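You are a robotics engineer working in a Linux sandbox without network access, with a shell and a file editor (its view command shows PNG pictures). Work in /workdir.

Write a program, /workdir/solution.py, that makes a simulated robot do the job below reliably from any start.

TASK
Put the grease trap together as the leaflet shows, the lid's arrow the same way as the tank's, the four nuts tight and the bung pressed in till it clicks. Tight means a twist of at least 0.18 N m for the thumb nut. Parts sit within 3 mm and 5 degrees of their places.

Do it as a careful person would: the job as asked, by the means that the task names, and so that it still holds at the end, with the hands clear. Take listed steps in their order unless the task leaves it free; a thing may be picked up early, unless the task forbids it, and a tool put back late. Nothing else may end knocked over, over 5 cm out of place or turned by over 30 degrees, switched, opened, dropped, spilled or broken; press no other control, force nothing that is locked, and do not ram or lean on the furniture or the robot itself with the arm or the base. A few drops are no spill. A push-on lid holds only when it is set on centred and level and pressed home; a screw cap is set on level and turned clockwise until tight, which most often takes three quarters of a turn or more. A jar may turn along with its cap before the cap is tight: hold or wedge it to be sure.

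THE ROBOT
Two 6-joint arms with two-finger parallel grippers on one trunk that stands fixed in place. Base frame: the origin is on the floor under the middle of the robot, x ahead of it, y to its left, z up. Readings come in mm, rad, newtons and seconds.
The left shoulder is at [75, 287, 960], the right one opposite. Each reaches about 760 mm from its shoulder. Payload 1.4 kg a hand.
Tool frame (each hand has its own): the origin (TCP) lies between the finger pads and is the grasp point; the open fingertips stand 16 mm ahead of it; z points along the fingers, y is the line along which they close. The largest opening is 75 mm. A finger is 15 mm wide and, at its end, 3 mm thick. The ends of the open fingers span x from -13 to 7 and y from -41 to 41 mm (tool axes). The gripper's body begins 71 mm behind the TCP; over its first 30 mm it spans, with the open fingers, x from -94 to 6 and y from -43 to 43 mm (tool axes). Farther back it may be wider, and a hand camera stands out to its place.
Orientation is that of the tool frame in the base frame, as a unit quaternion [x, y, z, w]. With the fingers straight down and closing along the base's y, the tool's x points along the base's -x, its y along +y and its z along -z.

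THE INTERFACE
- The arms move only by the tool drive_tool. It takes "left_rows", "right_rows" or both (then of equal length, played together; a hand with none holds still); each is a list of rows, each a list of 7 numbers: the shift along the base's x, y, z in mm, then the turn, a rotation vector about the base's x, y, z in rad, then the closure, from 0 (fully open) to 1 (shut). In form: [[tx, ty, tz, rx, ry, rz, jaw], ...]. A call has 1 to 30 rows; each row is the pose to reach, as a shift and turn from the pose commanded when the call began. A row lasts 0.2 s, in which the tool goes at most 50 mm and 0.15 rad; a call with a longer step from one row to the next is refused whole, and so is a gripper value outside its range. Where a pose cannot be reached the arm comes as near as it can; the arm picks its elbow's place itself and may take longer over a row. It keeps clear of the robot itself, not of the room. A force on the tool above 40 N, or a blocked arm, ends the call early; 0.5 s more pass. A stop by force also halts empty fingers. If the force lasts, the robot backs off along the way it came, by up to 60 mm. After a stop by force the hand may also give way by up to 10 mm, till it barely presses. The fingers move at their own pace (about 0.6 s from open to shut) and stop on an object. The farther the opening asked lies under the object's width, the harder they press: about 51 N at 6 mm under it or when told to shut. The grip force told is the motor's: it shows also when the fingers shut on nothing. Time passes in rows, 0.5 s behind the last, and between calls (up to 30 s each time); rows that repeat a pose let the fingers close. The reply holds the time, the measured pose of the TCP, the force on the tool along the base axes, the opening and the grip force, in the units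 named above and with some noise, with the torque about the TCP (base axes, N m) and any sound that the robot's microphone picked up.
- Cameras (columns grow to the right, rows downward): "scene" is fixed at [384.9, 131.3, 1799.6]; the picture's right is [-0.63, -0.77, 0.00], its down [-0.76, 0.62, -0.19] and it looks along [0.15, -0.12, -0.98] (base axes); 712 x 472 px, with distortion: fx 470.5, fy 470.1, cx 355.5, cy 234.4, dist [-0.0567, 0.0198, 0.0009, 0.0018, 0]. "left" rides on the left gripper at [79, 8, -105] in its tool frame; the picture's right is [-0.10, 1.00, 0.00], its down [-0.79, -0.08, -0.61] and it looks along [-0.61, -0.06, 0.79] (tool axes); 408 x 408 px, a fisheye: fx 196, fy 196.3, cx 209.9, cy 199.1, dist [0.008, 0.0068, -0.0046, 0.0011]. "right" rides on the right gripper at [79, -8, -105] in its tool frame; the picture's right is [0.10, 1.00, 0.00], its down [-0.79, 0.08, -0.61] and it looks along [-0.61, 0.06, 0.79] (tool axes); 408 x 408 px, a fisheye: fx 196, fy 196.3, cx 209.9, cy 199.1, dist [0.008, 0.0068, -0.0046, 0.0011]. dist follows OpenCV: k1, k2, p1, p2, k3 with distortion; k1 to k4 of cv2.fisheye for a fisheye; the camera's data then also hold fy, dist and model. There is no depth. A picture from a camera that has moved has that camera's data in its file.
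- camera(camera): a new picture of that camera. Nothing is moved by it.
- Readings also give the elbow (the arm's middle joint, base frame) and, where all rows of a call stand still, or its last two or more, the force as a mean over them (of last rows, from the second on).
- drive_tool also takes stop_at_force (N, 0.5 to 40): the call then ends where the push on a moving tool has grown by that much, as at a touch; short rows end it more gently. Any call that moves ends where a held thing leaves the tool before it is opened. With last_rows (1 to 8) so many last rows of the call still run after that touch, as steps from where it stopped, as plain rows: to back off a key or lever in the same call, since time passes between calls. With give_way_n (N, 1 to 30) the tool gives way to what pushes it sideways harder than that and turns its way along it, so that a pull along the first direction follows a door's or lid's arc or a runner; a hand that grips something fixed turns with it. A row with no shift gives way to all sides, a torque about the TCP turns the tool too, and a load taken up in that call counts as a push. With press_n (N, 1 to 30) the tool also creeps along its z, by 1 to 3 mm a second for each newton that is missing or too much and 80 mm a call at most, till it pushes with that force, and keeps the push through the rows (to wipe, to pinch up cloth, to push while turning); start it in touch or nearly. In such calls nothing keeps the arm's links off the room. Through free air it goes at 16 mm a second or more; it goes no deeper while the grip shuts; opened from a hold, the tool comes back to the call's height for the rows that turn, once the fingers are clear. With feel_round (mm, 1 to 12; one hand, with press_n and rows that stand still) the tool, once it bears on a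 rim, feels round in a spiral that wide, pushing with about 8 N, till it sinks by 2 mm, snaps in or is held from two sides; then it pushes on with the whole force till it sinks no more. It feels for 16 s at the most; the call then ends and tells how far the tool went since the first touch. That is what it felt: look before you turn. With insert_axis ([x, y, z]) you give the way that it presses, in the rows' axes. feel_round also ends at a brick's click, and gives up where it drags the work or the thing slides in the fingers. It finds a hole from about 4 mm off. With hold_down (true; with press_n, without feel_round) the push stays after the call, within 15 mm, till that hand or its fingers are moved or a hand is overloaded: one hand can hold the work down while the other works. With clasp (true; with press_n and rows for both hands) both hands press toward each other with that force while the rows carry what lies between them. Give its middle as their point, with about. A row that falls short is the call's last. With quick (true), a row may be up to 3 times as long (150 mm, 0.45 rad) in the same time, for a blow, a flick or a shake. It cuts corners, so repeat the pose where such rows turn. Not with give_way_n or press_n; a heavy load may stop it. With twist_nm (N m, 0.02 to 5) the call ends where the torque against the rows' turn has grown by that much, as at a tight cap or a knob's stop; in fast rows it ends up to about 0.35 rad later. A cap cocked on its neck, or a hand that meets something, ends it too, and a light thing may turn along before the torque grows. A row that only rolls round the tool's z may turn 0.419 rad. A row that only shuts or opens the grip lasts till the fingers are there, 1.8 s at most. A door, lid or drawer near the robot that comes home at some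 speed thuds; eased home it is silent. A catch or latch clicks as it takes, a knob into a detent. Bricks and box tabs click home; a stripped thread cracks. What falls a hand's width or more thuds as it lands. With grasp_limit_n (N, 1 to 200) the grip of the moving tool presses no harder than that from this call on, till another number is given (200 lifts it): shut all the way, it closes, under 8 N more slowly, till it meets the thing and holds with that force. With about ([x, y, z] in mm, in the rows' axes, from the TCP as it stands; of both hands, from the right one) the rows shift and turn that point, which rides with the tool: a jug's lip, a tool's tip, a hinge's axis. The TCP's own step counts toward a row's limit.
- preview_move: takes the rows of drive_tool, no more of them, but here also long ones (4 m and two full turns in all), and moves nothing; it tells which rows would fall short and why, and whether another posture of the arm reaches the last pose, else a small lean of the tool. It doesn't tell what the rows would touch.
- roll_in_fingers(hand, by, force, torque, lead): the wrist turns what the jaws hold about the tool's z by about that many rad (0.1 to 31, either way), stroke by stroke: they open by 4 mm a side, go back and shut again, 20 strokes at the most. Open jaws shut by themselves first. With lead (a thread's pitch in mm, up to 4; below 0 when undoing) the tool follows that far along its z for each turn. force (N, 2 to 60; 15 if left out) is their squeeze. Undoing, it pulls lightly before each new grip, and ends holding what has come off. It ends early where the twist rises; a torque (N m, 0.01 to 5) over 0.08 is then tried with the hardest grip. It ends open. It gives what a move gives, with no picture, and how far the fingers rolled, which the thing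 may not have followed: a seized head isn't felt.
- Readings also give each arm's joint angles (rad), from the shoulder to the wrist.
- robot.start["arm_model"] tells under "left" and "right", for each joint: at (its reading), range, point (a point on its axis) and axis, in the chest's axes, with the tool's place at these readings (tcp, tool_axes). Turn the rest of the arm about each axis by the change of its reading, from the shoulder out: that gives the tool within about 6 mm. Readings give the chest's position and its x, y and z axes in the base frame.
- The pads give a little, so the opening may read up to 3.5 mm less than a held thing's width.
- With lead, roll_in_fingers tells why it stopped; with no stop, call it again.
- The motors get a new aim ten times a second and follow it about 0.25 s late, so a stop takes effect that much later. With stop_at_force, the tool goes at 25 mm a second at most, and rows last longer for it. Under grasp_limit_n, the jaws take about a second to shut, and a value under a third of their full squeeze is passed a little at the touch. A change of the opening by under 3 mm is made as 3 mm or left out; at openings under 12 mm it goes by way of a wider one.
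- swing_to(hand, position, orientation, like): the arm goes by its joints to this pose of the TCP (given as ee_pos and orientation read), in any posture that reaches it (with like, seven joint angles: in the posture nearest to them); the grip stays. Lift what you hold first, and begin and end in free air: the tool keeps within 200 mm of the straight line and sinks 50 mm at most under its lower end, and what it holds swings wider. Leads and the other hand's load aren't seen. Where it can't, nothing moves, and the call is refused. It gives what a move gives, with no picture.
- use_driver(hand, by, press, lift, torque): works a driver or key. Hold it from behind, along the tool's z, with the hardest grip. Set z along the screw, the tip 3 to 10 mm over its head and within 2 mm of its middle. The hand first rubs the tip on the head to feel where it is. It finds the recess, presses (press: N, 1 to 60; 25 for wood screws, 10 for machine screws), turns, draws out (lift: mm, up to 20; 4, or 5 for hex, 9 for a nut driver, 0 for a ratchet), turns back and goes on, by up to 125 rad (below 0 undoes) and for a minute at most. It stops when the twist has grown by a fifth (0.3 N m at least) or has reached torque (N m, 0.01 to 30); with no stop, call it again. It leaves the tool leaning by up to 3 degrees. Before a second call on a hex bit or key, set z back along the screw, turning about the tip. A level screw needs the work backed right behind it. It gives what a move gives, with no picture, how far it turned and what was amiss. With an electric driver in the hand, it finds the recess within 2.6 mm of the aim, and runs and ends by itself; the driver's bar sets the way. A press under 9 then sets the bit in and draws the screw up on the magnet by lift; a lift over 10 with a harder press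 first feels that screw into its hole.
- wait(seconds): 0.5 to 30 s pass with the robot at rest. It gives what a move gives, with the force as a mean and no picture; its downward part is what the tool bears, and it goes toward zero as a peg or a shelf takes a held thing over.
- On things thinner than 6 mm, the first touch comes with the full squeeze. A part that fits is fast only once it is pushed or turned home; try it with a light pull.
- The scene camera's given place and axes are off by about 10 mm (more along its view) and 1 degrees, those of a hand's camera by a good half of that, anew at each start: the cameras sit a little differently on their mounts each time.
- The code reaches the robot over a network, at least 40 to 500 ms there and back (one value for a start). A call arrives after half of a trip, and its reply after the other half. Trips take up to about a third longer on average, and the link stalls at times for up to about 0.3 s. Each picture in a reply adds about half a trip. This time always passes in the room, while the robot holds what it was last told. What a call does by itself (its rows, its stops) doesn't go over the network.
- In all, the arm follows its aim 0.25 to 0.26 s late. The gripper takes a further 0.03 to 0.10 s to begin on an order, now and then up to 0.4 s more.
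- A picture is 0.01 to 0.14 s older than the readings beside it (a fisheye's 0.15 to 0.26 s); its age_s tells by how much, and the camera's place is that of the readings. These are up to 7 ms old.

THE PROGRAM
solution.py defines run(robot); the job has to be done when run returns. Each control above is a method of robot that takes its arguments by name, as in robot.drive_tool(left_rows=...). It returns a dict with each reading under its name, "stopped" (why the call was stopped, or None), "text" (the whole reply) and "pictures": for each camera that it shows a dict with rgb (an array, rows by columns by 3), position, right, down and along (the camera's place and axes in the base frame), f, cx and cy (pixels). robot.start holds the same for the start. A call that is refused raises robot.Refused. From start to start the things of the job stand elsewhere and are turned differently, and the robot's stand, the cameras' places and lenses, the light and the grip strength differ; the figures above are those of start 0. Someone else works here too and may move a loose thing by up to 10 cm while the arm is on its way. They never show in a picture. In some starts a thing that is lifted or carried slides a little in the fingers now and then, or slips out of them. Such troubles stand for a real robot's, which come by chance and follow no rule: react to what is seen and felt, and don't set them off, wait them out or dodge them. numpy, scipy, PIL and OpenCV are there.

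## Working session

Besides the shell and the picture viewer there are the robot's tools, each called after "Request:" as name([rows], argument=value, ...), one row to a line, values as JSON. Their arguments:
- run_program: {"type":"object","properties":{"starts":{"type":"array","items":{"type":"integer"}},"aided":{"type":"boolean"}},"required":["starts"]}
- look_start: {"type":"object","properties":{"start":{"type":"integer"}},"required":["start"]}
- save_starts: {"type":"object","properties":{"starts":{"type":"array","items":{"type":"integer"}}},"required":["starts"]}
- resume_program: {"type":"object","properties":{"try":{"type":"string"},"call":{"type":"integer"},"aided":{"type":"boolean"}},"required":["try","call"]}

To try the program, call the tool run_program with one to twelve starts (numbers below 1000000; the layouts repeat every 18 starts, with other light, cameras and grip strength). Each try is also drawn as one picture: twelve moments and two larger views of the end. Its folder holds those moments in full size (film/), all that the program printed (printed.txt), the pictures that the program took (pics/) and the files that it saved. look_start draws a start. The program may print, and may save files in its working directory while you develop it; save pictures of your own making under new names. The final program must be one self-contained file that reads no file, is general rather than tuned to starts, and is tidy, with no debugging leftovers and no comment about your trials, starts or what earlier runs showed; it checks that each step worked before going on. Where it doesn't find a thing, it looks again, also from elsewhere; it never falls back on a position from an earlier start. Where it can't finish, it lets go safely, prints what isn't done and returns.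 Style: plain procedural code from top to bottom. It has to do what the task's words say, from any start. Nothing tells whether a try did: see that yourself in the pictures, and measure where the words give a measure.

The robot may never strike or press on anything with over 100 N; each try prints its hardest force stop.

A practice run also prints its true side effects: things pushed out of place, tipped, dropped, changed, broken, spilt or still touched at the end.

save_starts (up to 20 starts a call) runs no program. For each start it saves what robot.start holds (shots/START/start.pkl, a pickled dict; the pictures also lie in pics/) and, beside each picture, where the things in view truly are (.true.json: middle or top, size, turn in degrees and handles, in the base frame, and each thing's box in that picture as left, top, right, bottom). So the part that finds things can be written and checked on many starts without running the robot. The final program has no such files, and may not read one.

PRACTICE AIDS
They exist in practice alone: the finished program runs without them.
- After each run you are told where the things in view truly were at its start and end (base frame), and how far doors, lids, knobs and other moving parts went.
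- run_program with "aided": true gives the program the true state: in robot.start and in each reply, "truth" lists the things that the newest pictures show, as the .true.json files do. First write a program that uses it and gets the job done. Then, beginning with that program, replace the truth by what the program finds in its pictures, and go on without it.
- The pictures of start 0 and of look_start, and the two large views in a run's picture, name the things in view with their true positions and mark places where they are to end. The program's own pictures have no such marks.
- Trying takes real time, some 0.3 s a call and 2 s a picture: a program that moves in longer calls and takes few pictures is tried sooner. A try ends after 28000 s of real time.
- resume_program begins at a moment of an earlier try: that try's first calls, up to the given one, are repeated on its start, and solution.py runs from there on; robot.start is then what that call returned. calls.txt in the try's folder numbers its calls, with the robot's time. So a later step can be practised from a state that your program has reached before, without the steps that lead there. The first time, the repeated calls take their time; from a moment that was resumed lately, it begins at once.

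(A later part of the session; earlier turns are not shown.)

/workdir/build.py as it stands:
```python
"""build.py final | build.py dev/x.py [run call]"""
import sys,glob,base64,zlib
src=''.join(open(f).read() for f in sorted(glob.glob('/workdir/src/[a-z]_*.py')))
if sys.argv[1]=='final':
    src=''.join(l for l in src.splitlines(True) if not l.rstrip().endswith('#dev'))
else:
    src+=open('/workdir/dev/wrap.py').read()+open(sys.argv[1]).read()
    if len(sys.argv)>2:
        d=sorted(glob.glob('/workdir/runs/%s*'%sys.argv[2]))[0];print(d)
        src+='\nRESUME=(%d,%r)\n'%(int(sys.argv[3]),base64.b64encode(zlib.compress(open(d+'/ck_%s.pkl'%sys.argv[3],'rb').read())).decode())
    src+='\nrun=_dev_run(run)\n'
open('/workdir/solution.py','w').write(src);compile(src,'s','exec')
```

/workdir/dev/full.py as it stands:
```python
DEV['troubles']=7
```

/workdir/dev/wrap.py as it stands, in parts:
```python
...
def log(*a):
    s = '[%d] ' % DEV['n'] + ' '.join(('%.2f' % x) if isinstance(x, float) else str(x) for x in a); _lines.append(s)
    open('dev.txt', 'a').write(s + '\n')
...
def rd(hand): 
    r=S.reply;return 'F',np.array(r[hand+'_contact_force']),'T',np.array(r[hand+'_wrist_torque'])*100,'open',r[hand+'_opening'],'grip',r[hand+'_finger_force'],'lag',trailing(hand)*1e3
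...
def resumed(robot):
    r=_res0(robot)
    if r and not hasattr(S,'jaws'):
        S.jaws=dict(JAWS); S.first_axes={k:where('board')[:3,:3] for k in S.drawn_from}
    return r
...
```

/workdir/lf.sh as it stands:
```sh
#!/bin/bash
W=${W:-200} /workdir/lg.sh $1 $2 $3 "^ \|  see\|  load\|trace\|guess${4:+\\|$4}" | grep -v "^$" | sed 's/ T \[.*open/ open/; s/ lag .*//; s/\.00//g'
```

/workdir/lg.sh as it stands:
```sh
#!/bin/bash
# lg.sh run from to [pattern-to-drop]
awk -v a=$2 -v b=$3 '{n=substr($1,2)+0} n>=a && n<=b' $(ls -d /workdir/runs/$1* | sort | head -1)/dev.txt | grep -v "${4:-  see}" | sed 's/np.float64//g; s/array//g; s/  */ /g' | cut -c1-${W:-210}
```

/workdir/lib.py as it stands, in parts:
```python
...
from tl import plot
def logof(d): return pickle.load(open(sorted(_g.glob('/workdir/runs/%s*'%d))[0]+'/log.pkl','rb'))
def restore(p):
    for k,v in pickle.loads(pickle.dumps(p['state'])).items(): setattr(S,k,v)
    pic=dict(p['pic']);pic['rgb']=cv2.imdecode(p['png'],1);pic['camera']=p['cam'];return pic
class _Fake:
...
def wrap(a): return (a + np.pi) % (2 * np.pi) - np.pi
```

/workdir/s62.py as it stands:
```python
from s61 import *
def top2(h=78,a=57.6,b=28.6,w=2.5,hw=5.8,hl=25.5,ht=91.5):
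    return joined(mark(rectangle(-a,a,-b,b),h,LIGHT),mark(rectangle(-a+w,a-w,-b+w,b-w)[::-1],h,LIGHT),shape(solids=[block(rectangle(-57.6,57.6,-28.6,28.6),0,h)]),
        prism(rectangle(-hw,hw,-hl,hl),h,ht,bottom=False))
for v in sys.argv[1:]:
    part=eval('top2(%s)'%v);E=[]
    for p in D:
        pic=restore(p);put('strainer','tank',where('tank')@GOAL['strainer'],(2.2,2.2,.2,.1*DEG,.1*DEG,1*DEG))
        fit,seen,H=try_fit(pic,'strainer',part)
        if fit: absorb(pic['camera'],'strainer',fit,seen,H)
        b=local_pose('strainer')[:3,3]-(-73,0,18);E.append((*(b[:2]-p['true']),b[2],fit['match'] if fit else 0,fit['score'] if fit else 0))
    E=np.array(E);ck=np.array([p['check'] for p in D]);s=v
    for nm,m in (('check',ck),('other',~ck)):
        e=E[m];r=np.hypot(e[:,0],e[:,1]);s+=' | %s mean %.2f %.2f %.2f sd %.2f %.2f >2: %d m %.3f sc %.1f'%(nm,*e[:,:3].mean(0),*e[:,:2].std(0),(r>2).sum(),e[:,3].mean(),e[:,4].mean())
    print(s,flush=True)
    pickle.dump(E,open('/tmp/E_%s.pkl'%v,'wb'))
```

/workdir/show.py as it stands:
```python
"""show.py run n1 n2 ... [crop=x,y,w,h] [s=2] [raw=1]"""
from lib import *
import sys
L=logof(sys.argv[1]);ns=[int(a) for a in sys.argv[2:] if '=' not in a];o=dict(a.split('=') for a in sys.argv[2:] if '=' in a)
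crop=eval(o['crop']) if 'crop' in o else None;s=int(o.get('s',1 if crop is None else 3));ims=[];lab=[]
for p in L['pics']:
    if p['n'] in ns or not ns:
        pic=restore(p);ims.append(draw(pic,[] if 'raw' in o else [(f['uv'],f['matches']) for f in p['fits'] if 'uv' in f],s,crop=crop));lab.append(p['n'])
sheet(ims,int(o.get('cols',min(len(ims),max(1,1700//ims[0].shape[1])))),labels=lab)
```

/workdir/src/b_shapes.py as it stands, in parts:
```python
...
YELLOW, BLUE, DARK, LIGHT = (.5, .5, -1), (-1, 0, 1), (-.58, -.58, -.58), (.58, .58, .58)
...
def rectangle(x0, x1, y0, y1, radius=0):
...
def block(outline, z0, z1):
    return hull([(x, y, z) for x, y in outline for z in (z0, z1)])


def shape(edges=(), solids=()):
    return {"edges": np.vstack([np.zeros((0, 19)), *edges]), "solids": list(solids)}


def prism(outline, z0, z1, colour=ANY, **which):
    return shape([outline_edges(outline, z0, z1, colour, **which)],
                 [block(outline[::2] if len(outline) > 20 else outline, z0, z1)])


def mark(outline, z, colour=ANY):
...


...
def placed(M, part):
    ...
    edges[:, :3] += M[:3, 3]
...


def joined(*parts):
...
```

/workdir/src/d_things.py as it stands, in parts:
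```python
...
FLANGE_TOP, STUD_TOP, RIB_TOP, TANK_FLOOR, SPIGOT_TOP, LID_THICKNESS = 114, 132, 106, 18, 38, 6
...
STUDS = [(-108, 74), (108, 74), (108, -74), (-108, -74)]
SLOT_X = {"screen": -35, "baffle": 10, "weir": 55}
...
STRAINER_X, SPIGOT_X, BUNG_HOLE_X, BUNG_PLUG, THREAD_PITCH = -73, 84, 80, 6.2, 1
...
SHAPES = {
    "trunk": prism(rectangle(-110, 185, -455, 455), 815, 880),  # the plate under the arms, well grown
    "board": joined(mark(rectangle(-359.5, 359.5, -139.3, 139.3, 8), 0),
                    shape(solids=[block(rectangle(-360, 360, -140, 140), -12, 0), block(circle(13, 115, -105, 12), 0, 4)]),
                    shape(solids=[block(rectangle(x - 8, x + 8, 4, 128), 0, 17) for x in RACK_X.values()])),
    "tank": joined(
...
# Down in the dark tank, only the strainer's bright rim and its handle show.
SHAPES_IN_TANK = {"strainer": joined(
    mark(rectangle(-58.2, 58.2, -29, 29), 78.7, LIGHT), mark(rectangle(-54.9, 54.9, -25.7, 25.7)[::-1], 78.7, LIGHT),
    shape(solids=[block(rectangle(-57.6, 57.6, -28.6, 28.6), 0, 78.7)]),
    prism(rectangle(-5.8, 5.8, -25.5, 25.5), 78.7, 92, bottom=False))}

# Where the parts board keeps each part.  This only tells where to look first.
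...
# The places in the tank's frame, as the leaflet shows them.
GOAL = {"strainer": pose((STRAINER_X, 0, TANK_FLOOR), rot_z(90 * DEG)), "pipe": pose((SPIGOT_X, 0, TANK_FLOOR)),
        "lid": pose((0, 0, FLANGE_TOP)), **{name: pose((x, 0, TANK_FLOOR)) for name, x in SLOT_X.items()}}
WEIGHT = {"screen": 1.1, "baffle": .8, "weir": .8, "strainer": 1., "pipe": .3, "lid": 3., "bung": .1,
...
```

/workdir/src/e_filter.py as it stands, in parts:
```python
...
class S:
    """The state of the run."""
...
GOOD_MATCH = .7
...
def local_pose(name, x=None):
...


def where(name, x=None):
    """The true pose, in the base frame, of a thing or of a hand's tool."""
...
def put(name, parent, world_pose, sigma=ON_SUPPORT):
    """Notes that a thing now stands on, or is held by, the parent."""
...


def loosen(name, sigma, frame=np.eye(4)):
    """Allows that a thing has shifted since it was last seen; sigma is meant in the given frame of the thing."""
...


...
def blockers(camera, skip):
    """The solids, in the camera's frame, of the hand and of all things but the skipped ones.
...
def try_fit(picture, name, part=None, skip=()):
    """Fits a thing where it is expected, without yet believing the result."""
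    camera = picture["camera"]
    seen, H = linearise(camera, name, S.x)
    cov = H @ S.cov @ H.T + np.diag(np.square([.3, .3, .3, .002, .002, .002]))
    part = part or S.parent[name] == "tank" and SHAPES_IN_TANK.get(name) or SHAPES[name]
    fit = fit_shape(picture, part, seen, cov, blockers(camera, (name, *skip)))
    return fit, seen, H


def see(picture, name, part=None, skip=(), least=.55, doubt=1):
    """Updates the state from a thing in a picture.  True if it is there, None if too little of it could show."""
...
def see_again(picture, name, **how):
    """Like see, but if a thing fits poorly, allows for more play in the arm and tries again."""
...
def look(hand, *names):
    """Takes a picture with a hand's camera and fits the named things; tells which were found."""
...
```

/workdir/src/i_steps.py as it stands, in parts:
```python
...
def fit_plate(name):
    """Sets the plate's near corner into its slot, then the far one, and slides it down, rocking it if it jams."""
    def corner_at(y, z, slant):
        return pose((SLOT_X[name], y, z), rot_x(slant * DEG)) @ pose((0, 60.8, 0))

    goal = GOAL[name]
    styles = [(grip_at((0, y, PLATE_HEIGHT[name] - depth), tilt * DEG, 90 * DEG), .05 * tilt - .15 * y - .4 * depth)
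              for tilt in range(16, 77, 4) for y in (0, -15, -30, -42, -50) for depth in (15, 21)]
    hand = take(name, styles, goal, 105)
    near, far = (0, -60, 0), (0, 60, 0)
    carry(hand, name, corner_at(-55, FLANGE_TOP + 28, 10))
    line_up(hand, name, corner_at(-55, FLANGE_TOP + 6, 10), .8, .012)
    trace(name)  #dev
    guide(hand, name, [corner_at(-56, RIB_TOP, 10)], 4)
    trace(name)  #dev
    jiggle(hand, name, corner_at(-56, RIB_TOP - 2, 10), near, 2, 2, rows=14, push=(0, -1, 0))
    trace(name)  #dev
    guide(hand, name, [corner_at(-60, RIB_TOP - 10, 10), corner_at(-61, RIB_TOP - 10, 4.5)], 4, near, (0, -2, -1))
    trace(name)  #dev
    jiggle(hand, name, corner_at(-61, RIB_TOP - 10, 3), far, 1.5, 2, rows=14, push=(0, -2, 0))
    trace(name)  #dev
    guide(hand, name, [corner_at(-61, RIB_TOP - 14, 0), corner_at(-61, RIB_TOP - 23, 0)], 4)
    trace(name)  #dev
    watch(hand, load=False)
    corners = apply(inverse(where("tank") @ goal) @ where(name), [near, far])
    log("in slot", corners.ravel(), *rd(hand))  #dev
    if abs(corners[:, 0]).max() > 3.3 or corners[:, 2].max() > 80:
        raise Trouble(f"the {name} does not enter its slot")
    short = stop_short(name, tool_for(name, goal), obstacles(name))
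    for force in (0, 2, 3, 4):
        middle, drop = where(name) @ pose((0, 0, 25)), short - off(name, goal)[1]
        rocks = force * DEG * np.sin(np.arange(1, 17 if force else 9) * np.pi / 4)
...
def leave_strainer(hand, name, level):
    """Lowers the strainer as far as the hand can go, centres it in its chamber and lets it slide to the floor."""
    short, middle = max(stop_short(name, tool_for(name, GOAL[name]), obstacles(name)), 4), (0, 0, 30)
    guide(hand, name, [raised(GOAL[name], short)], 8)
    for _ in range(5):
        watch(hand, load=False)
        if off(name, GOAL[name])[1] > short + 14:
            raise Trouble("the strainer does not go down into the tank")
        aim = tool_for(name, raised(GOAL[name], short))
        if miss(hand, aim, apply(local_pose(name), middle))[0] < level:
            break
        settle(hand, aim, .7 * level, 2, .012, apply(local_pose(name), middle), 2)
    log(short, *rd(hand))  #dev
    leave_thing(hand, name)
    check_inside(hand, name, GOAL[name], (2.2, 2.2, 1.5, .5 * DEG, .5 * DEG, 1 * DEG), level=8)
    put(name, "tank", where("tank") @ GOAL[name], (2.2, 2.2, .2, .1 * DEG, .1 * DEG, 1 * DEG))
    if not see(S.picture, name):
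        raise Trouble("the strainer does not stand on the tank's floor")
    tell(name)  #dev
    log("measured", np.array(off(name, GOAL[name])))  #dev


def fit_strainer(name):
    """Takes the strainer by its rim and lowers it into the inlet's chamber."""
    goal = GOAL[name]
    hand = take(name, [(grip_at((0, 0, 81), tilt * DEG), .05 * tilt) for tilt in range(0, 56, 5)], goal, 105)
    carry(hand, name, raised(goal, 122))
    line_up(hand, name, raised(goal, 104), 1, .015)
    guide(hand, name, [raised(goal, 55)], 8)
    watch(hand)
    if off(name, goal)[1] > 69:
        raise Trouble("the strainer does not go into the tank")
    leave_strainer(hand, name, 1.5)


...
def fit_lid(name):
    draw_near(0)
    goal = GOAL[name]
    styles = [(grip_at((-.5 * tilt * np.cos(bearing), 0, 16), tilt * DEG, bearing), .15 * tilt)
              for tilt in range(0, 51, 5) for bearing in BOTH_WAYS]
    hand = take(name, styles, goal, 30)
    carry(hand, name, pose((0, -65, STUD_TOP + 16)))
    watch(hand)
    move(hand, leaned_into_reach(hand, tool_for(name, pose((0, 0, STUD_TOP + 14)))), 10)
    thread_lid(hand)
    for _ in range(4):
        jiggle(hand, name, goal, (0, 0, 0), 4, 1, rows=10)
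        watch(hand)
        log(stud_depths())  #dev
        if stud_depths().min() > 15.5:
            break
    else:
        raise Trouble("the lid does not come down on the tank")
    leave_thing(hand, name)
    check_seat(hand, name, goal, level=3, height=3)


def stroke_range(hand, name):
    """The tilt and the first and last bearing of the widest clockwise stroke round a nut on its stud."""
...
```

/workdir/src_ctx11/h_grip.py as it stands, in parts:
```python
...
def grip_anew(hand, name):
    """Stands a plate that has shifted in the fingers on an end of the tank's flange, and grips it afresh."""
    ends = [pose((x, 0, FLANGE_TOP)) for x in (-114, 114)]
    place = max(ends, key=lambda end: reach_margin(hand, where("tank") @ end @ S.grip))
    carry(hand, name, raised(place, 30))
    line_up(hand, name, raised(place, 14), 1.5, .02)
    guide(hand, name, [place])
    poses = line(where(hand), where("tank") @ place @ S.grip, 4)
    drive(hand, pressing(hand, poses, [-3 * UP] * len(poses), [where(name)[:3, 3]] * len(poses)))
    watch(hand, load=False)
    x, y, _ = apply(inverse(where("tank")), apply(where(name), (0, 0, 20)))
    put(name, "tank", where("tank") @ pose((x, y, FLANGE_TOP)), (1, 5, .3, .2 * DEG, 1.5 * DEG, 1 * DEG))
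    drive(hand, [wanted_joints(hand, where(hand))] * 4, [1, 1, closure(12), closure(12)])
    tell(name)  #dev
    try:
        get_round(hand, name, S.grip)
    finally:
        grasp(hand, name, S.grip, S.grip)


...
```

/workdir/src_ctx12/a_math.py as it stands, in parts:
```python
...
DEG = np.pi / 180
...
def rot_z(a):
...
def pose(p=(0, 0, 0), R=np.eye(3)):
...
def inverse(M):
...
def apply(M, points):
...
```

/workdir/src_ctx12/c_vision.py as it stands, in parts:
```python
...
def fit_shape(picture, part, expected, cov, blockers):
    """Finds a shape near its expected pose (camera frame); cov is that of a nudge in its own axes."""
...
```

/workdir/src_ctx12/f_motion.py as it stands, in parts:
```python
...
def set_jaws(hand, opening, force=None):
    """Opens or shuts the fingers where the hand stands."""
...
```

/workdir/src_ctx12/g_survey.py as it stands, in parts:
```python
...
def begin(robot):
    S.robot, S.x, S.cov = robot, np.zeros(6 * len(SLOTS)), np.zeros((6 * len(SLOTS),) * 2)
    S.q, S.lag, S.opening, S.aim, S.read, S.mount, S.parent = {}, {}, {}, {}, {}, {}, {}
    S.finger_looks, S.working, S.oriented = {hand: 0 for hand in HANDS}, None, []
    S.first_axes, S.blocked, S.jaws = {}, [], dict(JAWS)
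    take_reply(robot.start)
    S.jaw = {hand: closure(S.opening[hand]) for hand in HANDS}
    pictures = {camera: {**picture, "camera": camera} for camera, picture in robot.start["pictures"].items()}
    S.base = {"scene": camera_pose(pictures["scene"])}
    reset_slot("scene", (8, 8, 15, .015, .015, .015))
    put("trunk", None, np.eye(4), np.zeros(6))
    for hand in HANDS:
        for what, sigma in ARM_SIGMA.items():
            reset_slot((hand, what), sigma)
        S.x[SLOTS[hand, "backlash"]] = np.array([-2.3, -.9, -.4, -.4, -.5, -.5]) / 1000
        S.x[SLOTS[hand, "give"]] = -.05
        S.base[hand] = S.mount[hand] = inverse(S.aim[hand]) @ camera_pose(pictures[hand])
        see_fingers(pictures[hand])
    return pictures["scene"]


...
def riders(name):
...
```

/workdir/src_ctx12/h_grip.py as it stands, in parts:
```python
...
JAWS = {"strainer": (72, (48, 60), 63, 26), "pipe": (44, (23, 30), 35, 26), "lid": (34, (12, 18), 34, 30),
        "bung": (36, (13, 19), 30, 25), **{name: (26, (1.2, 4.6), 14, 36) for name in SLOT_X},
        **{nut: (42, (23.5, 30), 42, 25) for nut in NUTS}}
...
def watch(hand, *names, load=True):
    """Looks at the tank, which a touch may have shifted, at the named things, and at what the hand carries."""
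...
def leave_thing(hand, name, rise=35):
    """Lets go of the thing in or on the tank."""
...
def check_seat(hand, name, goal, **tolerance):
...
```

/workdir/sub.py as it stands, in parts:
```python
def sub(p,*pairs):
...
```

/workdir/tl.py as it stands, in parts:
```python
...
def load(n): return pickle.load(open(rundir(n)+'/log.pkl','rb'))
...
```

```bash
cd /workdir && ./lf.sh 059_start176 515 625 | cut -c1-170
```

```text
[515] truth nut 2 [107. -77.2 152. ] yaw 45 tilt 0 | belief [105.9 -82.2 155.7] yaw -0.2 tilt 1.3
[517] truth nut 2 [106.4 -71.4 132. ] yaw 45 tilt 1 | belief [102.1 -77.4 135.5] yaw -0.1 tilt 1.2
[522] truth nut 2 [107.8 -71.6 131. ] yaw 44 tilt 1 | belief [106.3 -76.8 135.4] yaw -0.5 tilt 0.9
[527] truth nut 2 [107.8 -71.6 131. ] yaw 44 tilt 1 | belief [107.1 -77.2 135.2] yaw -0.6 tilt 0.8
[532] truth nut 2 [107.8 -71.6 131. ] yaw 45 tilt 2 | belief [107.1 -77.7 135.4] yaw -0.3 tilt 0.8
[538] truth nut 2 [108.2 -73.8 125. ] yaw 45 tilt 0 | belief [108. -82.7 127.2] yaw 0.2 tilt 1.7
[538] on stud 9.01 -4.84 F [-1.1 0.2 1.5] open 26.30 grip 54.10
[538] TROUBLE near right nut the nut does not find its stud
[538] == trouble near right nut t=850 real=828
[539] holds 1.90 8.90 8.68
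[542] truth nut 2 [105.4 -68.4 150. ] yaw 45 tilt 1 | belief [106.7 -69.1 149.8] yaw -0.3 tilt 1.3
[544] truth nut 2 [104.8 -72.6 135. ] yaw 45 tilt 1 | belief [103.3 -78.7 136.4] yaw -0.3 tilt 1.2
[546] truth nut 2 [108. -70.2 134. ] yaw 45 tilt 1 | belief [107.7 -75.5 135.5] yaw -0.1 tilt 0.2
[548] truth nut 2 [108.2 -68.8 136. ] yaw 45 tilt 1 | belief [107.4 -73.9 137.2] yaw -0.6 tilt 0.6
[550] truth nut 2 [112.4 -69.3 132. ] yaw 45 tilt 2 | belief [111.3 -75.8 133.6] yaw 0.1 tilt 1.1
[550] on stud 3.92 1.61 F [-2.7 0.1 1.9] open 26.30 grip 54.20
[552] truth nut 2 [111.8 -68.5 132. ] yaw 45 tilt 2 | belief [110.9 -74.8 134.3] yaw -0.2 tilt 1.2
[552] on stud 3.20 2.33 F [ 4.9 -1.4 2.8] open 26.30 grip 53.90
[554] truth nut 2 [111.2 -67.7 132. ] yaw 45 tilt 1 | belief [110.6 -73.9 134. ] yaw 0.1 tilt 0.8
[554] on stud 2.72 2.02 F [-4.7 -0.3 1.1] open 26.30 grip 54.30
[556] truth nut 2 [111.2 -67.7 132. ] yaw 45 tilt 1 | belief [111. -73.7 134.2] yaw 0.1 tilt 1.1
[556] on stud 3.14 2.23 F [ 4.1 -1.1 3.3] open 26.30 grip 54.30
[558] truth nut 2 [111.2 -67.7 132. ] yaw 45 tilt 1 | belief [110.8 -73. 134. ] yaw -0.4 tilt 0.9
[558] on stud 3.10 2.01 F [-4.6 0.5 1.1] open 26.30 grip 53.90
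[558] TROUBLE near right nut the nut does not find its stud
[558] == trouble near right nut t=886 real=873
[565] plan nut 2 9.05 left lean 0.0 [ 0. 0. 10.4] 20 take reach/room 111 2.90 short 0 leave reach/room [62, 51] 9
[570] truth nut 2 [ -65.9 -153.5 0. ] yaw 0 tilt 0 | belief [ -65.8 -153. 0.1] yaw -44.4 tilt 0.2
[572] closing in [ 1.6 -3.7 0.9 0. 0.2 -0.3] F [-0.4 1. 1.5] open 42.40 grip 0
[577] closing in [-0.3 0. -0.4 -0.7 -0.2 0.6] F [ 0.4 0. -1.6] open 42.40 grip 0.10
[577] closed in [-0.3 0. -0.4 -0.7 -0.2 0.6]
[577] == round nut 2 t=911 real=894
[578] shut F [ 1.5 -1.1 0.1] open 26 grip 54.10
[579] lifted 0 27.77 [-1.1 -0.2 -1.5 -0.3 -0.2 0.2] F [ 0.2 -0.8 -2.5] open 26 grip 54.30
[581] truth nut 2 [ -67.9 -152.6 41. ] yaw 1 tilt 2 | belief [ -68.3 -151.9 41.4] yaw -44.7 tilt 1.5
[581] == took nut 2 t=916 real=898
[584] truth nut 2 [108.6 -76. 152. ] yaw 45 tilt 1 | belief [108.1 -79.8 151.3] yaw 0.1 tilt 0.7
[586] truth nut 2 [108.2 -73.8 136. ] yaw 45 tilt 1 | belief [106.6 -80.3 138.9] yaw -0.3 tilt 0.9
[591] truth nut 2 [109.6 -69. 132. ] yaw 45 tilt 2 | belief [109.1 -72.4 133.5] yaw -0.4 tilt 0.3
[596] truth nut 2 [106.4 -71.4 134. ] yaw 45 tilt 1 | belief [106.5 -75.5 134.5] yaw -0.0 tilt 0.3
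[599] truth nut 2 [108. -70.2 134. ] yaw 45 tilt 2 | belief [107.8 -74. 134.9] yaw 0.3 tilt 0.3
[601] truth nut 2 [108.2 -73.8 125. ] yaw 45 tilt 0 | belief [106.5 -80.6 128.7] yaw -0.5 tilt 2.0
[601] on stud 7.03 -3.34 F [-5.6 0.5 -0.8] open 26.10 grip 53.30
[601] TROUBLE near right nut the nut does not find its stud
[601] == trouble near right nut t=939 real=924
[602] holds 1.02 8.99 9.06
[605] truth nut 2 [106.6 -70. 151. ] yaw 45 tilt 1 | belief [106.7 -71.9 151.1] yaw 0.5 tilt 1.4
[607] truth nut 2 [105.6 -72. 135. ] yaw 45 tilt 1 | belief [106.6 -74.7 134.3] yaw -0.1 tilt 0.4
[609] truth nut 2 [107.2 -70.8 138. ] yaw 45 tilt 1 | belief [107.9 -74.4 136.8] yaw 0.1 tilt 0.4
[611] truth nut 2 [107.2 -70.8 132. ] yaw 45 tilt 1 | belief [107.6 -74.5 131.3] yaw 0.1 tilt 0.3
[611] on stud 0.65 -0.74 F [-2. 0.6 -0.1] open 26 grip 54.20
[613] truth nut 2 [107.4 -74.4 128. ] yaw 45 tilt 1 | belief [107.4 -78.3 129.5] yaw -0.2 tilt 2.0
[613] on stud 4.66 -2.48 F [ 0.2 -1. 0.1] open 26 grip 53.70
[615] truth nut 2 [108.2 -73.8 125. ] yaw 46 tilt 0 | belief [108.4 -77.1 126. ] yaw 0.1 tilt 0.9
[615] on stud 3.24 -6.05 F [-2.9 0.4 1.1] open 26.10 grip 53.70
[618] truth nut 2 [108.2 -73.8 125. ] yaw 45 tilt 0 | belief [108. -75.9 124.2] yaw 0.0 tilt 0.8
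[618] left True [ 1.9 -0.8 0.8]
[618] == nut placed 2 t=967 real=958
[618] stroke 10 70 -70
[623] turned 0.39 False 0.01 0.08 4.40 [4.4 1.9 0. ] open 27.50 grip 7.70
[623] truth nut 2 [108.2 -73.8 125. ] yaw 45 tilt 0 | belief [107.7 -75.9 124.4] yaw 0.0 tilt 0.4
```

```bash
cd /workdir && ./lg.sh 059_start176 505 538 "^ \|  load\|trace\|guess" | cut -c1-150 | grep -v "^$" | head -50; python3 show.py 059_start176 515 517 538 544 s=2 cols=2
```

```text
[505] see left board True 369 0.85 [ 0.2 0.2 0.1 0. -0. 0. ]
[505] see left board True 91 0.88 [-0.1 0.4 -0. 0.1 0. 0. ]
[505] see left tank True 110 0.88 [-0. -0.3 -0.2 -0. -0. 0. ]
[505] see left nut 2 True 56 0.88 [ 0.1 -0. -0.1 0. 0.1 0. ]
[506] truth nut 2 [ -64.3 -147.3 0. ] yaw 0.00 tilt 0 | belief [ -64. -147.2 0.2] yaw 0.4 tilt 0.1
[508] see left board True 337 0.84 [ 0.1 0. -0. -0. -0. 0. ]
[508] see left board True 80 0.88 [-0.1 0.1 -0. 0. 0. 0. ]
[508] see left tank True 93 0.83 [ 0.1 -0.3 -0.3 -0.1 -0. 0.1]
[508] see left nut 2 True 64 0.88 [-0.1 -0.1 0.1 0. 0.1 -0. ]
[508] closing in [ 0.9 0.5 1. 0.2 0.1 -0.2] F [-3.1 0.9 1.8] T [-1. 4. -6.] open 42.90 grip 0.00 lag [ 7.2 5.8 -8.7 -8.8 8.5 7.6]
[508] closed in [ 0.9 0.5 1. 0.2 0.1 -0.2]
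[508] == round nut 2 t=816 real=792
[509] shut F [-1.4 0.3 1.2] T [-2. 0. 3.] open 26.30 grip 53.90 lag [ 8. 4.8 -8.3 -4.5 9.3 7.3]
[510] lifted 0.00 28.02 [-0.3 1. -2.1 -0.3 -0.1 -0.1] F [ 0. -0.6 -1.3] T [-6. -3. -2.] open 26.30 grip 53.50 lag [ 1.3 -5.3 -11.8 3.4 3.2 3.8]
[512] see left board True 376 0.83 [ 0.3 0. 0. 0. -0. -0. ]
[512] see left board True 73 0.91 [-0.1 0.3 -0. 0. 0. 0. ]
[512] see left nut 2 True 54 0.88 [ 0.2 0.1 0.2 -0.4 0.7 -0. ]
[512] truth nut 2 [ -67.5 -144.8 41. ] yaw 1.00 tilt 1 | belief [ -66.7 -144.1 41.4] yaw -44.4 tilt 0.6
[512] == took nut 2 t=821 real=796
[514] see left board True 572 0.78 [-0.8 0.1 0.2 0. 0.1 0. ]
[514] see left board True 83 0.91 [ 0.2 -0.1 0. -0. -0. -0.1]
[514] see left lid True 359 0.79 [-0.5 0.8 0.1 -0. 0. 0. ]
[514] see left tank False 51 0.46 [0. 0. 0. 0. 0. 0.]
[515] see left tank False 47 0.52 [0. 0. 0. 0. 0. 0.]
[515] see left tank True 81 0.82 [-0.9 7.8 0.8 0.8 0. 0. ]
[515] see left lid True 368 0.71 [ 2.1 -1.7 -2.6 0.4 -0. 0.4]
[515] truth nut 2 [107. -77.2 152. ] yaw 45.00 tilt 0 | belief [105.9 -82.2 155.7] yaw -0.2 tilt 1.3
[517] see left tank False 100 0.67 [0. 0. 0. 0. 0. 0.]
[517] see left tank True 83 0.87 [ 6.6 5.9 0.3 0.4 -1. -0.3]
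[517] see left lid True 385 0.63 [ 0.5 -1.8 -1.6 0.4 0.4 0.2]
[517] truth nut 2 [106.4 -71.4 132. ] yaw 45.00 tilt 1 | belief [102.1 -77.4 135.5] yaw -0.1 tilt 1.2
[522] see left tank True 41 0.85 [ 0.4 1.4 0.1 0.1 0. -0.1]
[522] see left lid True 370 0.71 [-2.5 -0.9 -0.3 -0.1 -0. 0. ]
[522] truth nut 2 [107.8 -71.6 131. ] yaw 44.00 tilt 1 | belief [106.3 -76.8 135.4] yaw -0.5 tilt 0.9
[527] see left tank True 43 0.85 [-0.1 1.3 0.1 0.1 0. -0. ]
[527] see left lid True 368 0.73 [-0.5 -1. -0.3 -0.1 -0. 0.1]
[527] truth nut 2 [107.8 -71.6 131. ] yaw 44.00 tilt 1 | belief [107.1 -77.2 135.2] yaw -0.6 tilt 0.8
[532] see left tank True 43 0.84 [ 0. 1.5 0.1 0.1 0. -0. ]
[532] see left lid True 371 0.71 [-0.1 -1.2 -0.1 -0. -0. 0.1]
[532] truth nut 2 [107.8 -71.6 131. ] yaw 45.00 tilt 2 | belief [107.1 -77.7 135.4] yaw -0.3 tilt 0.8
[538] see left tank False 41 0.68 [0. 0. 0. 0. 0. 0.]
[538] see left tank True 42 0.87 [ 1.7 5.4 2.7 0.7 -0.2 -0.4]
[538] see left lid False 319 0.52 [0. 0. 0. 0. 0. 0.]
[538] truth nut 2 [108.2 -73.8 125. ] yaw 45.00 tilt 0 | belief [108. -82.7 127.2] yaw 0.2 tilt 1.7
[538] on stud 9.01 -4.84 F [-1.1 0.2 1.5] T [-18. -16. -2.] open 26.30 grip 54.10 lag [ -3.4 20.3 -15.2 -8.4 21. -7. ]
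[538] TROUBLE near right nut the nut does not find its stud
[538] == trouble near right nut t=850 real=828
```

View /workdir/v/a.png

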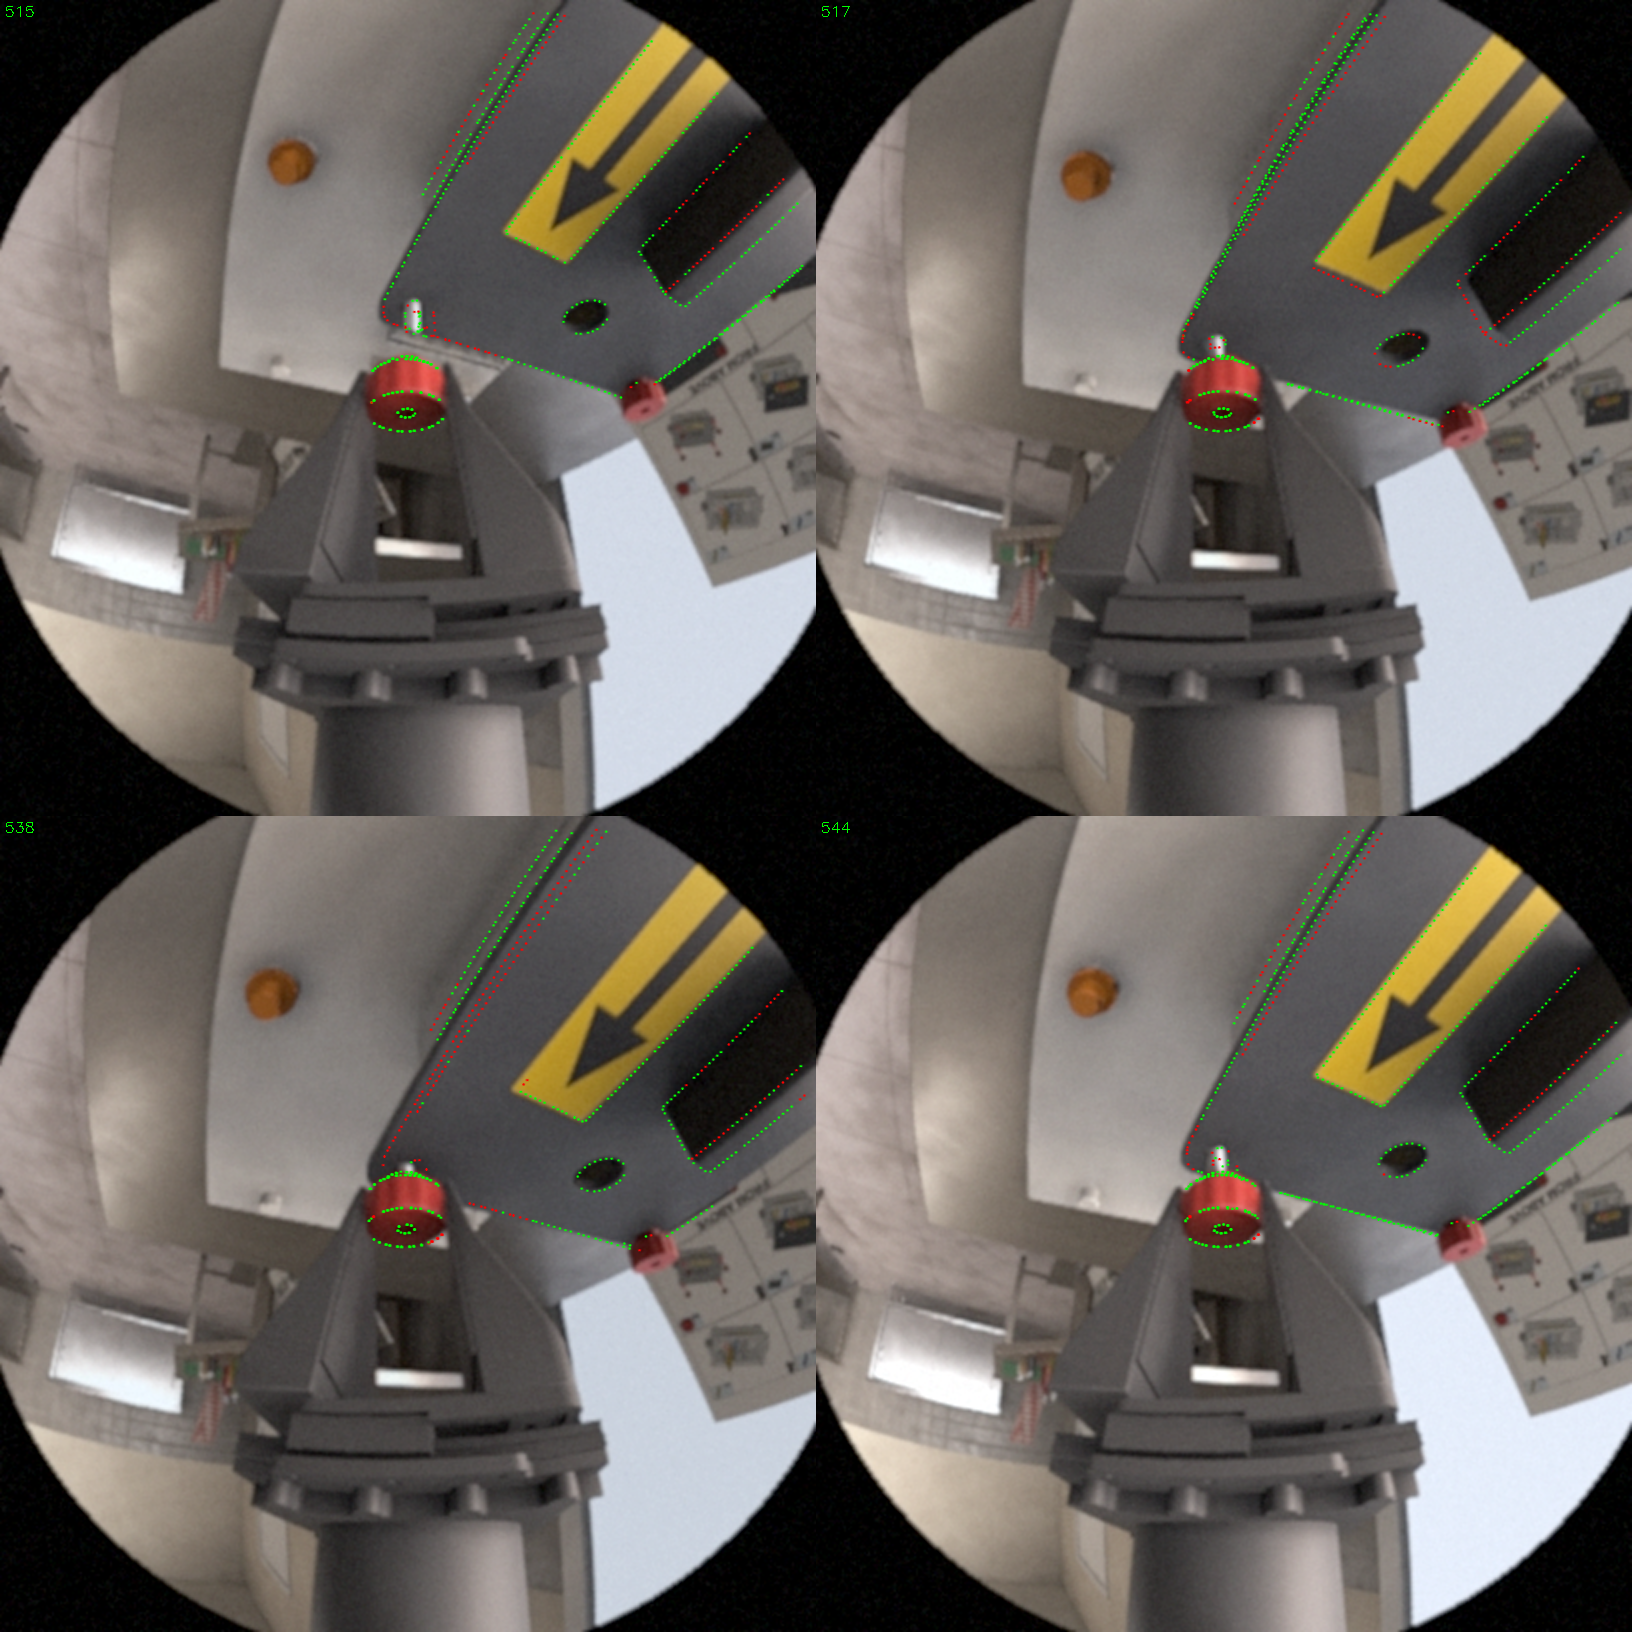

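```bash
cd /workdir && grep -n '"lid"' src/*.py | cut -c1-190; cp strainer_set.pkl strainer_set_a.pkl; export OMP_NUM_THREADS=1 OPENBLAS_NUM_THREADS=1; python3 s60.py 059 | tail -1; sed -i 's/^def top2(.*/def top2(h=78.7,a=58.2,b=29,w=3.3,hw=5.8,hl=25.5,ht=92):/' s62.py;  (python3 s62.py "" "h=79.5"  > /tmp/a.txt &  python3 s62.py "h=79.5,a=58.8" "a=58.8" > /tmp/b.txt; wait); cat /tmp/a.txt /tmp/b.txt
```

```text
src/d_things.py:45:    "lid": joined(prism(rectangle(-121.8, 121.8, -85.8, 85.8, 8), 0, LID_THICKNESS),
src/d_things.py:63:               "lid": pose((-262, 0, 0), rot_z(90 * DEG)), "bung": pose((115, -105, 1)),
src/d_things.py:70:        "lid": pose((0, 0, FLANGE_TOP)), **{name: pose((x, 0, TANK_FLOOR)) for name, x in SLOT_X.items()}}
src/d_things.py:71:WEIGHT = {"screen": 1.1, "baffle": .8, "weir": .8, "strainer": 1., "pipe": .3, "lid": 3., "bung": .1,
src/e_filter.py:198:    if fit is None or name == "tank" and S.parent["lid"] in HANDS and fit["count"] < 45:
src/g_survey.py:39:        (ORANGE, "bung", (0, 0, 16)), (YELLOW, "lid", (-40, -45, 6)), (YELLOW, "lid", (40, -45, 6)),
src/h_grip.py:9:JAWS = {"strainer": (72, (48, 60), 63, 26), "pipe": (44, (23, 30), 35, 26), "lid": (34, (12, 18), 34, 30),
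src/h_grip.py:54:    return S.jaws[name][2 if S.parent[name] == "tank" and name != "lid" else 0]
src/h_grip.py:75:    return [pose(R=rot_z(turn)) for turn in ((0,) if name == "lid" else ALL_ROUND if name in ROUND else BOTH_WAYS)]
src/h_grip.py:182:    fits = [try_fit(picture, "lid", label)[0] for label in (LID_LABEL, placed(turned, LID_LABEL))]
src/h_grip.py:184:        put("lid", S.parent["lid"], where("lid") @ turned)
src/h_grip.py:196:        if name == "tank" and S.parent["lid"] == "tank" and see(picture, "lid", least=GOOD_MATCH):
src/h_grip.py:205:        if name == "lid":
src/h_grip.py:445:    found = watch(hand, *(["lid"] if S.parent["lid"] == "tank" and name != "lid" else []), name)[name]
src/i_steps.py:39:        look(hand, "tank", *{"lid"} & {*riders("tank")}, "board")
src/i_steps.py:193:    return STUD_TOP - apply(inverse(where("tank")) @ where("lid"), np.c_[STUDS, np.zeros(4)])[:, 2]
src/i_steps.py:203:    move(hand, tool_for("lid", place), 7)
src/i_steps.py:205:    settle(hand, tool_for("lid", place), .8, 2, .012, apply(local_pose("lid"), stages[0][0]))
src/i_steps.py:209:        log("depths", depth, *rel("lid"))  #dev
src/i_steps.py:215:        jiggle(hand, "lid", stray @ slanted(spot, pitch, roll), spot, force, 2.5 + .4 * failures[k], turn)
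src/i_steps.py:290:    watch(hand, "lid", name)
src/i_steps.py:295:        shown = watch(hand, "lid", name)[name]
src/i_steps.py:336:    line_up(hand, name, raised(stud, 4), .6, .02, "lid")
src/i_steps.py:340:        watch(hand, "lid")
src/i_steps.py:368:        watch(hand, "lid", load=False)
src/i_steps.py:378:    goal = local_pose("lid") @ pose((BUNG_HOLE_X, 0, LID_THICKNESS - BUNG_PLUG))
src/i_steps.py:385:        line_up(hand, name, raised(place, 10), .5, .02, "lid")
src/i_steps.py:443:             ("pipe", fit_pipe, "pipe"), ("lid", fit_lid, "lid"),
059_start176 99
 | check mean -0.28 0.82 0.05 sd 0.75 0.58 >2: 1 m 0.844 sc 46.7 | other mean -0.32 0.77 -0.00 sd 0.80 0.55 >2: 8 m 0.830 sc 43.0
h=79.5 | check mean -0.53 0.57 0.01 sd 0.81 0.66 >2: 2 m 0.842 sc 45.4 | other mean -0.86 0.69 -0.11 sd 1.07 0.48 >2: 16 m 0.826 sc 41.3
h=79.5,a=58.8 | check mean -0.43 0.57 -0.03 sd 0.77 0.60 >2: 2 m 0.839 sc 44.1 | other mean -0.33 0.57 -0.23 sd 1.13 0.53 >2: 9 m 0.816 sc 37.2
a=58.8 | check mean -0.20 0.76 0.01 sd 0.75 0.55 >2: 0 m 0.847 sc 46.0 | other mean 0.28 0.68 -0.13 sd 0.89 0.55 >2: 4 m 0.825 sc 40.6
```

```bash
cd /workdir && python3 - <<'E'
from sub import sub
sub('d_things.py','''SHAPES_IN_TANK = {"strainer": joined(
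    mark(rectangle(-58.2, 58.2, -29, 29), 78.7, LIGHT), mark(rectangle(-54.9, 54.9, -25.7, 25.7)[::-1], 78.7, LIGHT),
    shape(solids=[block(rectangle(-57.6, 57.6, -28.6, 28.6), 0, 78.7)]),
    prism(rectangle(-5.8, 5.8, -25.5, 25.5), 78.7, 92, bottom=False))}
''','''STRAINER_IN_TANK = joined(mark(rectangle(-58.5, 58.5, -29, 29), 78.9, LIGHT),
                          mark(rectangle(-55.2, 55.2, -25.7, 25.7)[::-1], 78.9, LIGHT),
                          shape(solids=[block(rectangle(-57.6, 57.6, -28.6, 28.6), 0, 78.9)]),
                          prism(rectangle(-5.8, 5.8, -25.5, 25.5), 78.9, 92, bottom=False))
CLOSED_TANK = joined(SHAPES["tank"], placed(pose((0, 0, FLANGE_TOP)), SHAPES["lid"]))
''')
sub('e_filter.py','''    part = part or S.parent[name] == "tank" and SHAPES_IN_TANK.get(name) or SHAPES[name]
    fit = fit_shape(picture, part, seen, cov, blockers(camera, (name, *skip)))
''','''    if name == "tank" and S.closed:
        part, skip = CLOSED_TANK, ["lid"]
    if name == "strainer" and S.parent[name] == "tank":
        part = STRAINER_IN_TANK
    fit = fit_shape(picture, part or SHAPES[name], seen, cov, blockers(camera, (name, *skip)))
''')
sub('g_survey.py','''    S.first_axes, S.blocked, S.jaws = {}, [], dict(JAWS)
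''','''    S.first_axes, S.blocked, S.jaws, S.closed = {}, [], dict(JAWS), False
''')
sub('h_grip.py','''        if name == "tank" and S.parent["lid"] == "tank" and see(picture, "lid", least=GOOD_MATCH):
            see(picture, "tank")
            return
''','','''    found = watch(hand, *(["lid"] if S.parent["lid"] == "tank" and name != "lid" else []), name)[name]
''','''    found = watch(hand, name)[name]
''')
sub('i_steps.py','''look(hand, "tank", *{"lid"} & {*riders("tank")}, "board")''','''look(hand, "tank", "board")''',
'''    watch(hand, "lid", name)
''','''    watch(hand, name)
''','''watch(hand, "lid", name)[name]''','''watch(hand, name)[name]''',
'''.6, .02, "lid")''','''.6, .02)''','''        watch(hand, "lid")
''','''        watch(hand)
''','''watch(hand, "lid", load=False)''','''watch(hand, load=False)''','''.5, .02, "lid")''','''.5, .02)''',
'''    goal = local_pose("lid") @ pose((BUNG_HOLE_X, 0, LID_THICKNESS - BUNG_PLUG))
''','''    goal = GOAL[name]
''','''    check_seat(hand, name, goal, level=3, height=3)
''','''    check_seat(hand, name, goal, level=3, height=3)
    put(name, "tank", where("tank") @ goal, np.zeros(6))
    S.closed = True
''','''    log(short, *rd(hand))  #dev
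    leave_thing(hand, name)
''','''    log(short, *rd(hand))  #dev
    set_jaws(hand, S.jaws[name][2])
    leave_thing(hand, name)
''')
sub('d_things.py','''GOAL = {"strainer": pose((STRAINER_X, 0, TANK_FLOOR), rot_z(90 * DEG)), "pipe": pose((SPIGOT_X, 0, TANK_FLOOR)),
        "lid": pose((0, 0, FLANGE_TOP)), **{name: pose((x, 0, TANK_FLOOR)) for name, x in SLOT_X.items()}}''','''GOAL = {"strainer": pose((STRAINER_X, .4, TANK_FLOOR), rot_z(90 * DEG)), "pipe": pose((SPIGOT_X, 0, TANK_FLOOR)),
        "lid": pose((0, 0, FLANGE_TOP)), "bung": pose((BUNG_HOLE_X, 0, FLANGE_TOP + LID_THICKNESS - BUNG_PLUG)),
        **{name: pose((x, 0, TANK_FLOOR)) for name, x in SLOT_X.items()}}''')
s=open('dev/wrap.py').read()
s=s.replace("""    if r and not hasattr(S,'jaws'):""","""    if r and not hasattr(S,'closed'):
        S.closed=S.parent['lid']=='tank' and S.step!='lid'
        if S.closed: put('lid','tank',where('tank')@GOAL['lid'],np.zeros(6))
    if r and not hasattr(S,'jaws'):""")
open('dev/wrap.py','w').write(s)
s=open('lib.py').read()
s=s.replace("""    for k,v in pickle.loads(pickle.dumps(p['state'])).items(): setattr(S,k,v)
""","""    S.closed=False
    for k,v in pickle.loads(pickle.dumps(p['state'])).items(): setattr(S,k,v)
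""")
open('lib.py','w').write(s)
E
grep -n "riders\|line_up(" src/*.py | cut -c1-170; cat dev/stop.py dev/held.py; grep "== done\|== took" runs/059_start176/dev.txt | sed -n 14,24p
```

```text
src/g_survey.py:143:    scene, points = obstacles(name, *riders(name)), edges[:, :3] * (1, 1, .7)
src/g_survey.py:148:def riders(name):
src/h_grip.py:272:    line_up(hand, name, raised(place, 14), 1.5, .02, name, load=False)
src/h_grip.py:389:def line_up(hand, name, place, level, angle, *names, load=True):
src/i_steps.py:84:    line_up(hand, name, corner_at(-55, FLANGE_TOP + 6, 10), .8, .012)
src/i_steps.py:146:    line_up(hand, name, raised(goal, 104), 1, .015)
src/i_steps.py:176:    line_up(hand, name, raised(goal, 26), .5, .02, load=False)
src/i_steps.py:339:    line_up(hand, name, raised(stud, 4), .6, .02)
src/i_steps.py:388:        line_up(hand, name, raised(place, 10), .5, .02)
DEV['troubles']=3; DEV['stop']='done screen'
DEV['troubles']=4; DEV['stop']='done screen'
_take0=take
def take(name,styles,goal,rise):
    if not DEV.get('took'):
        DEV['took']=1; S.errand=(goal,rise); return S.parent[name]
    return _take0(name,styles,goal,rise)
[211] == done pipe t=309 real=352
[227] == took lid t=328 real=369
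[245] == done lid t=370 real=413
[256] == took nut 3 t=390 real=432
[362] == done far left nut t=577 real=586
[362] == done sliding the tank's left end back t=577 real=586
[382] == took nut 4 t=604 real=607
[499] == done far right nut t=800 real=778
[499] == done sliding the tank's right end back t=800 real=778
[512] == took nut 2 t=821 real=796
[581] == took nut 2 t=916 real=898
```

```bash
cd /workdir && cat > s63.py <<'E'
from lib import *
import glob,sys
np.set_printoptions(precision=1,suppress=True,linewidth=200)
R={}
for d in sorted(sum((glob.glob('/workdir/runs/%s*'%a) for a in sys.argv[1:]),[])):
    L=pickle.load(open(d+'/log.pkl','rb'));s=d[14:]
    for p in L['pics']:
        st=p['state'];held=[n for n,q in st['parent'].items() if q==p['cam'] and (n.startswith('nut') or n=='bung')]
        if not held or not p['truth'] or [f['name'] for f in p['fits']][:1]!=['tank']: continue
        pic=restore(p);name=held[0];h=9 if name!='bung' else 12.5
        k=[t for t in p['truth'] if 'tank' in t['name']];t=[t for t in p['truth'] if name.split()[0] in t['name']]
        if not k or not t: continue
        t=min(t,key=lambda t:np.linalg.norm(np.array(t['centre'])-where(name)[:3,3]));W=pose(k[0]['centre'][:2]+[752],rot_z(k[0]['yaw']*DEG))
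        true=apply(inverse(W),t['centre']);E=[]
        for new in (0,1):
            restore(p);loosen('tank',(.4,.4,0,0,0,.1*DEG))
            if new: S.closed=True;put('lid','tank',where('tank')@GOAL['lid'],np.zeros(6));loosen('tank',(1.5,1.5,1,.003,.003,.003));see_again(pic,'tank')
            else: see_again(pic,'tank');see(pic,'lid')
            E+=list(apply(inverse(where('tank'))@where(name),(0,0,h))-true)
        key=('bung' if name=='bung' else int(np.argmin(np.linalg.norm(np.array(STUDS)-true[:2],axis=1))),p['cam']);R.setdefault(key,[]).append(E)
for k in sorted(R,key=str):
    E=np.array(R[k]);print(k,len(E),'old',E[:,:3].mean(0),E[:,:3].std(0),'max %.1f'%np.hypot(E[:,0],E[:,1]).max(),'new',E[:,3:].mean(0),E[:,3:].std(0),'max %.1f'%np.hypot(E[:,3],E[:,4]).max())
E
export OMP_NUM_THREADS=1 OPENBLAS_NUM_THREADS=1; (python3 s63.py 059_start15 059_start160 059_start176 > /tmp/a.txt & python3 s63.py 059_start161 059_start162 059_start167 059_start168 059_start171 059_start173 > /tmp/b.txt; wait); cat /tmp/a.txt; echo; cat /tmp/b.txt
```

```text
('bung', 'left') 53 old [ 0.6 -0.3 -0. ] [0.8 0.5 0.7] max 2.5 new [0.5 0.4 0.3] [1.1 0.5 0.7] max 3.0
(0, 'left') 26 old [0.2 0.8 0.4] [0.8 0.7 0.6] max 2.4 new [0.1 0.9 0.7] [0.8 0.8 0.4] max 2.7
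(1, 'left') 29 old [1.4 0.2 0.7] [0.7 0.9 0.5] max 3.6 new [1.1 0.3 0.9] [1.1 0.9 0.3] max 3.5
(2, 'left') 66 old [ 0.2 -2.7  0.9] [0.8 2.2 1.8] max 6.9 new [0.8 0.1 1.1] [0.5 0.5 1.2] max 1.9
(3, 'left') 25 old [-0.3  0.2 -0.6] [0.6 0.6 0.5] max 2.1 new [-0.5  0.7 -0.7] [0.7 0.4 0.6] max 2.2

('bung', 'left') 8 old [-1.1 -0.8  1.3] [0.4 0.3 0.2] max 1.8 new [-1.6 -0.8  1.1] [0.3 0.3 0.2] max 2.1
('bung', 'right') 87 old [-1.1  0.3 -0. ] [0.4 0.6 0.5] max 2.1 new [-1.3  0.4 -0. ] [0.4 0.5 0.4] max 2.2
(0, 'left') 22 old [0.7 1.2 0.5] [0.6 0.3 0.7] max 2.6 new [0.3 1.1 0.9] [0.5 0.4 0.7] max 2.2
(0, 'right') 6 old [-0.2  0.9  0.6] [0.3 0.5 0.2] max 1.7 new [0.2 2.  0.9] [0.4 0.4 0.2] max 2.5
(1, 'left') 5 old [ 0.2 -0.4  1.1] [0.3 0.4 0.2] max 0.8 new [-0.3 -0.7  0.9] [0.3 0.3 0.2] max 1.1
(1, 'right') 20 old [-0.7  1.4  0.3] [0.6 0.8 0.7] max 3.3 new [-1.   1.4  0.4] [0.5 0.9 0.7] max 3.6
(2, 'left') 12 old [-0.3 -2.4 -0.7] [0.3 0.3 0.3] max 3.2 new [-0.9 -2.1 -0.8] [0.3 0.3 0.3] max 3.0
(2, 'right') 28 old [-1.   1.3 -0.7] [0.8 0.9 0.8] max 2.9 new [-1.2  1.2 -0.7] [0.8 0.9 0.7] max 3.0
(3, 'left') 35 old [ 0.6  1.5 -0.3] [1.2 1.  0.4] max 3.9 new [ 0.7  1.6 -0.5] [1.3 1.1 0.4] max 4.1
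```

```bash
cd /workdir && python3 build.py dev/full.py
```

```text
(no output)
```

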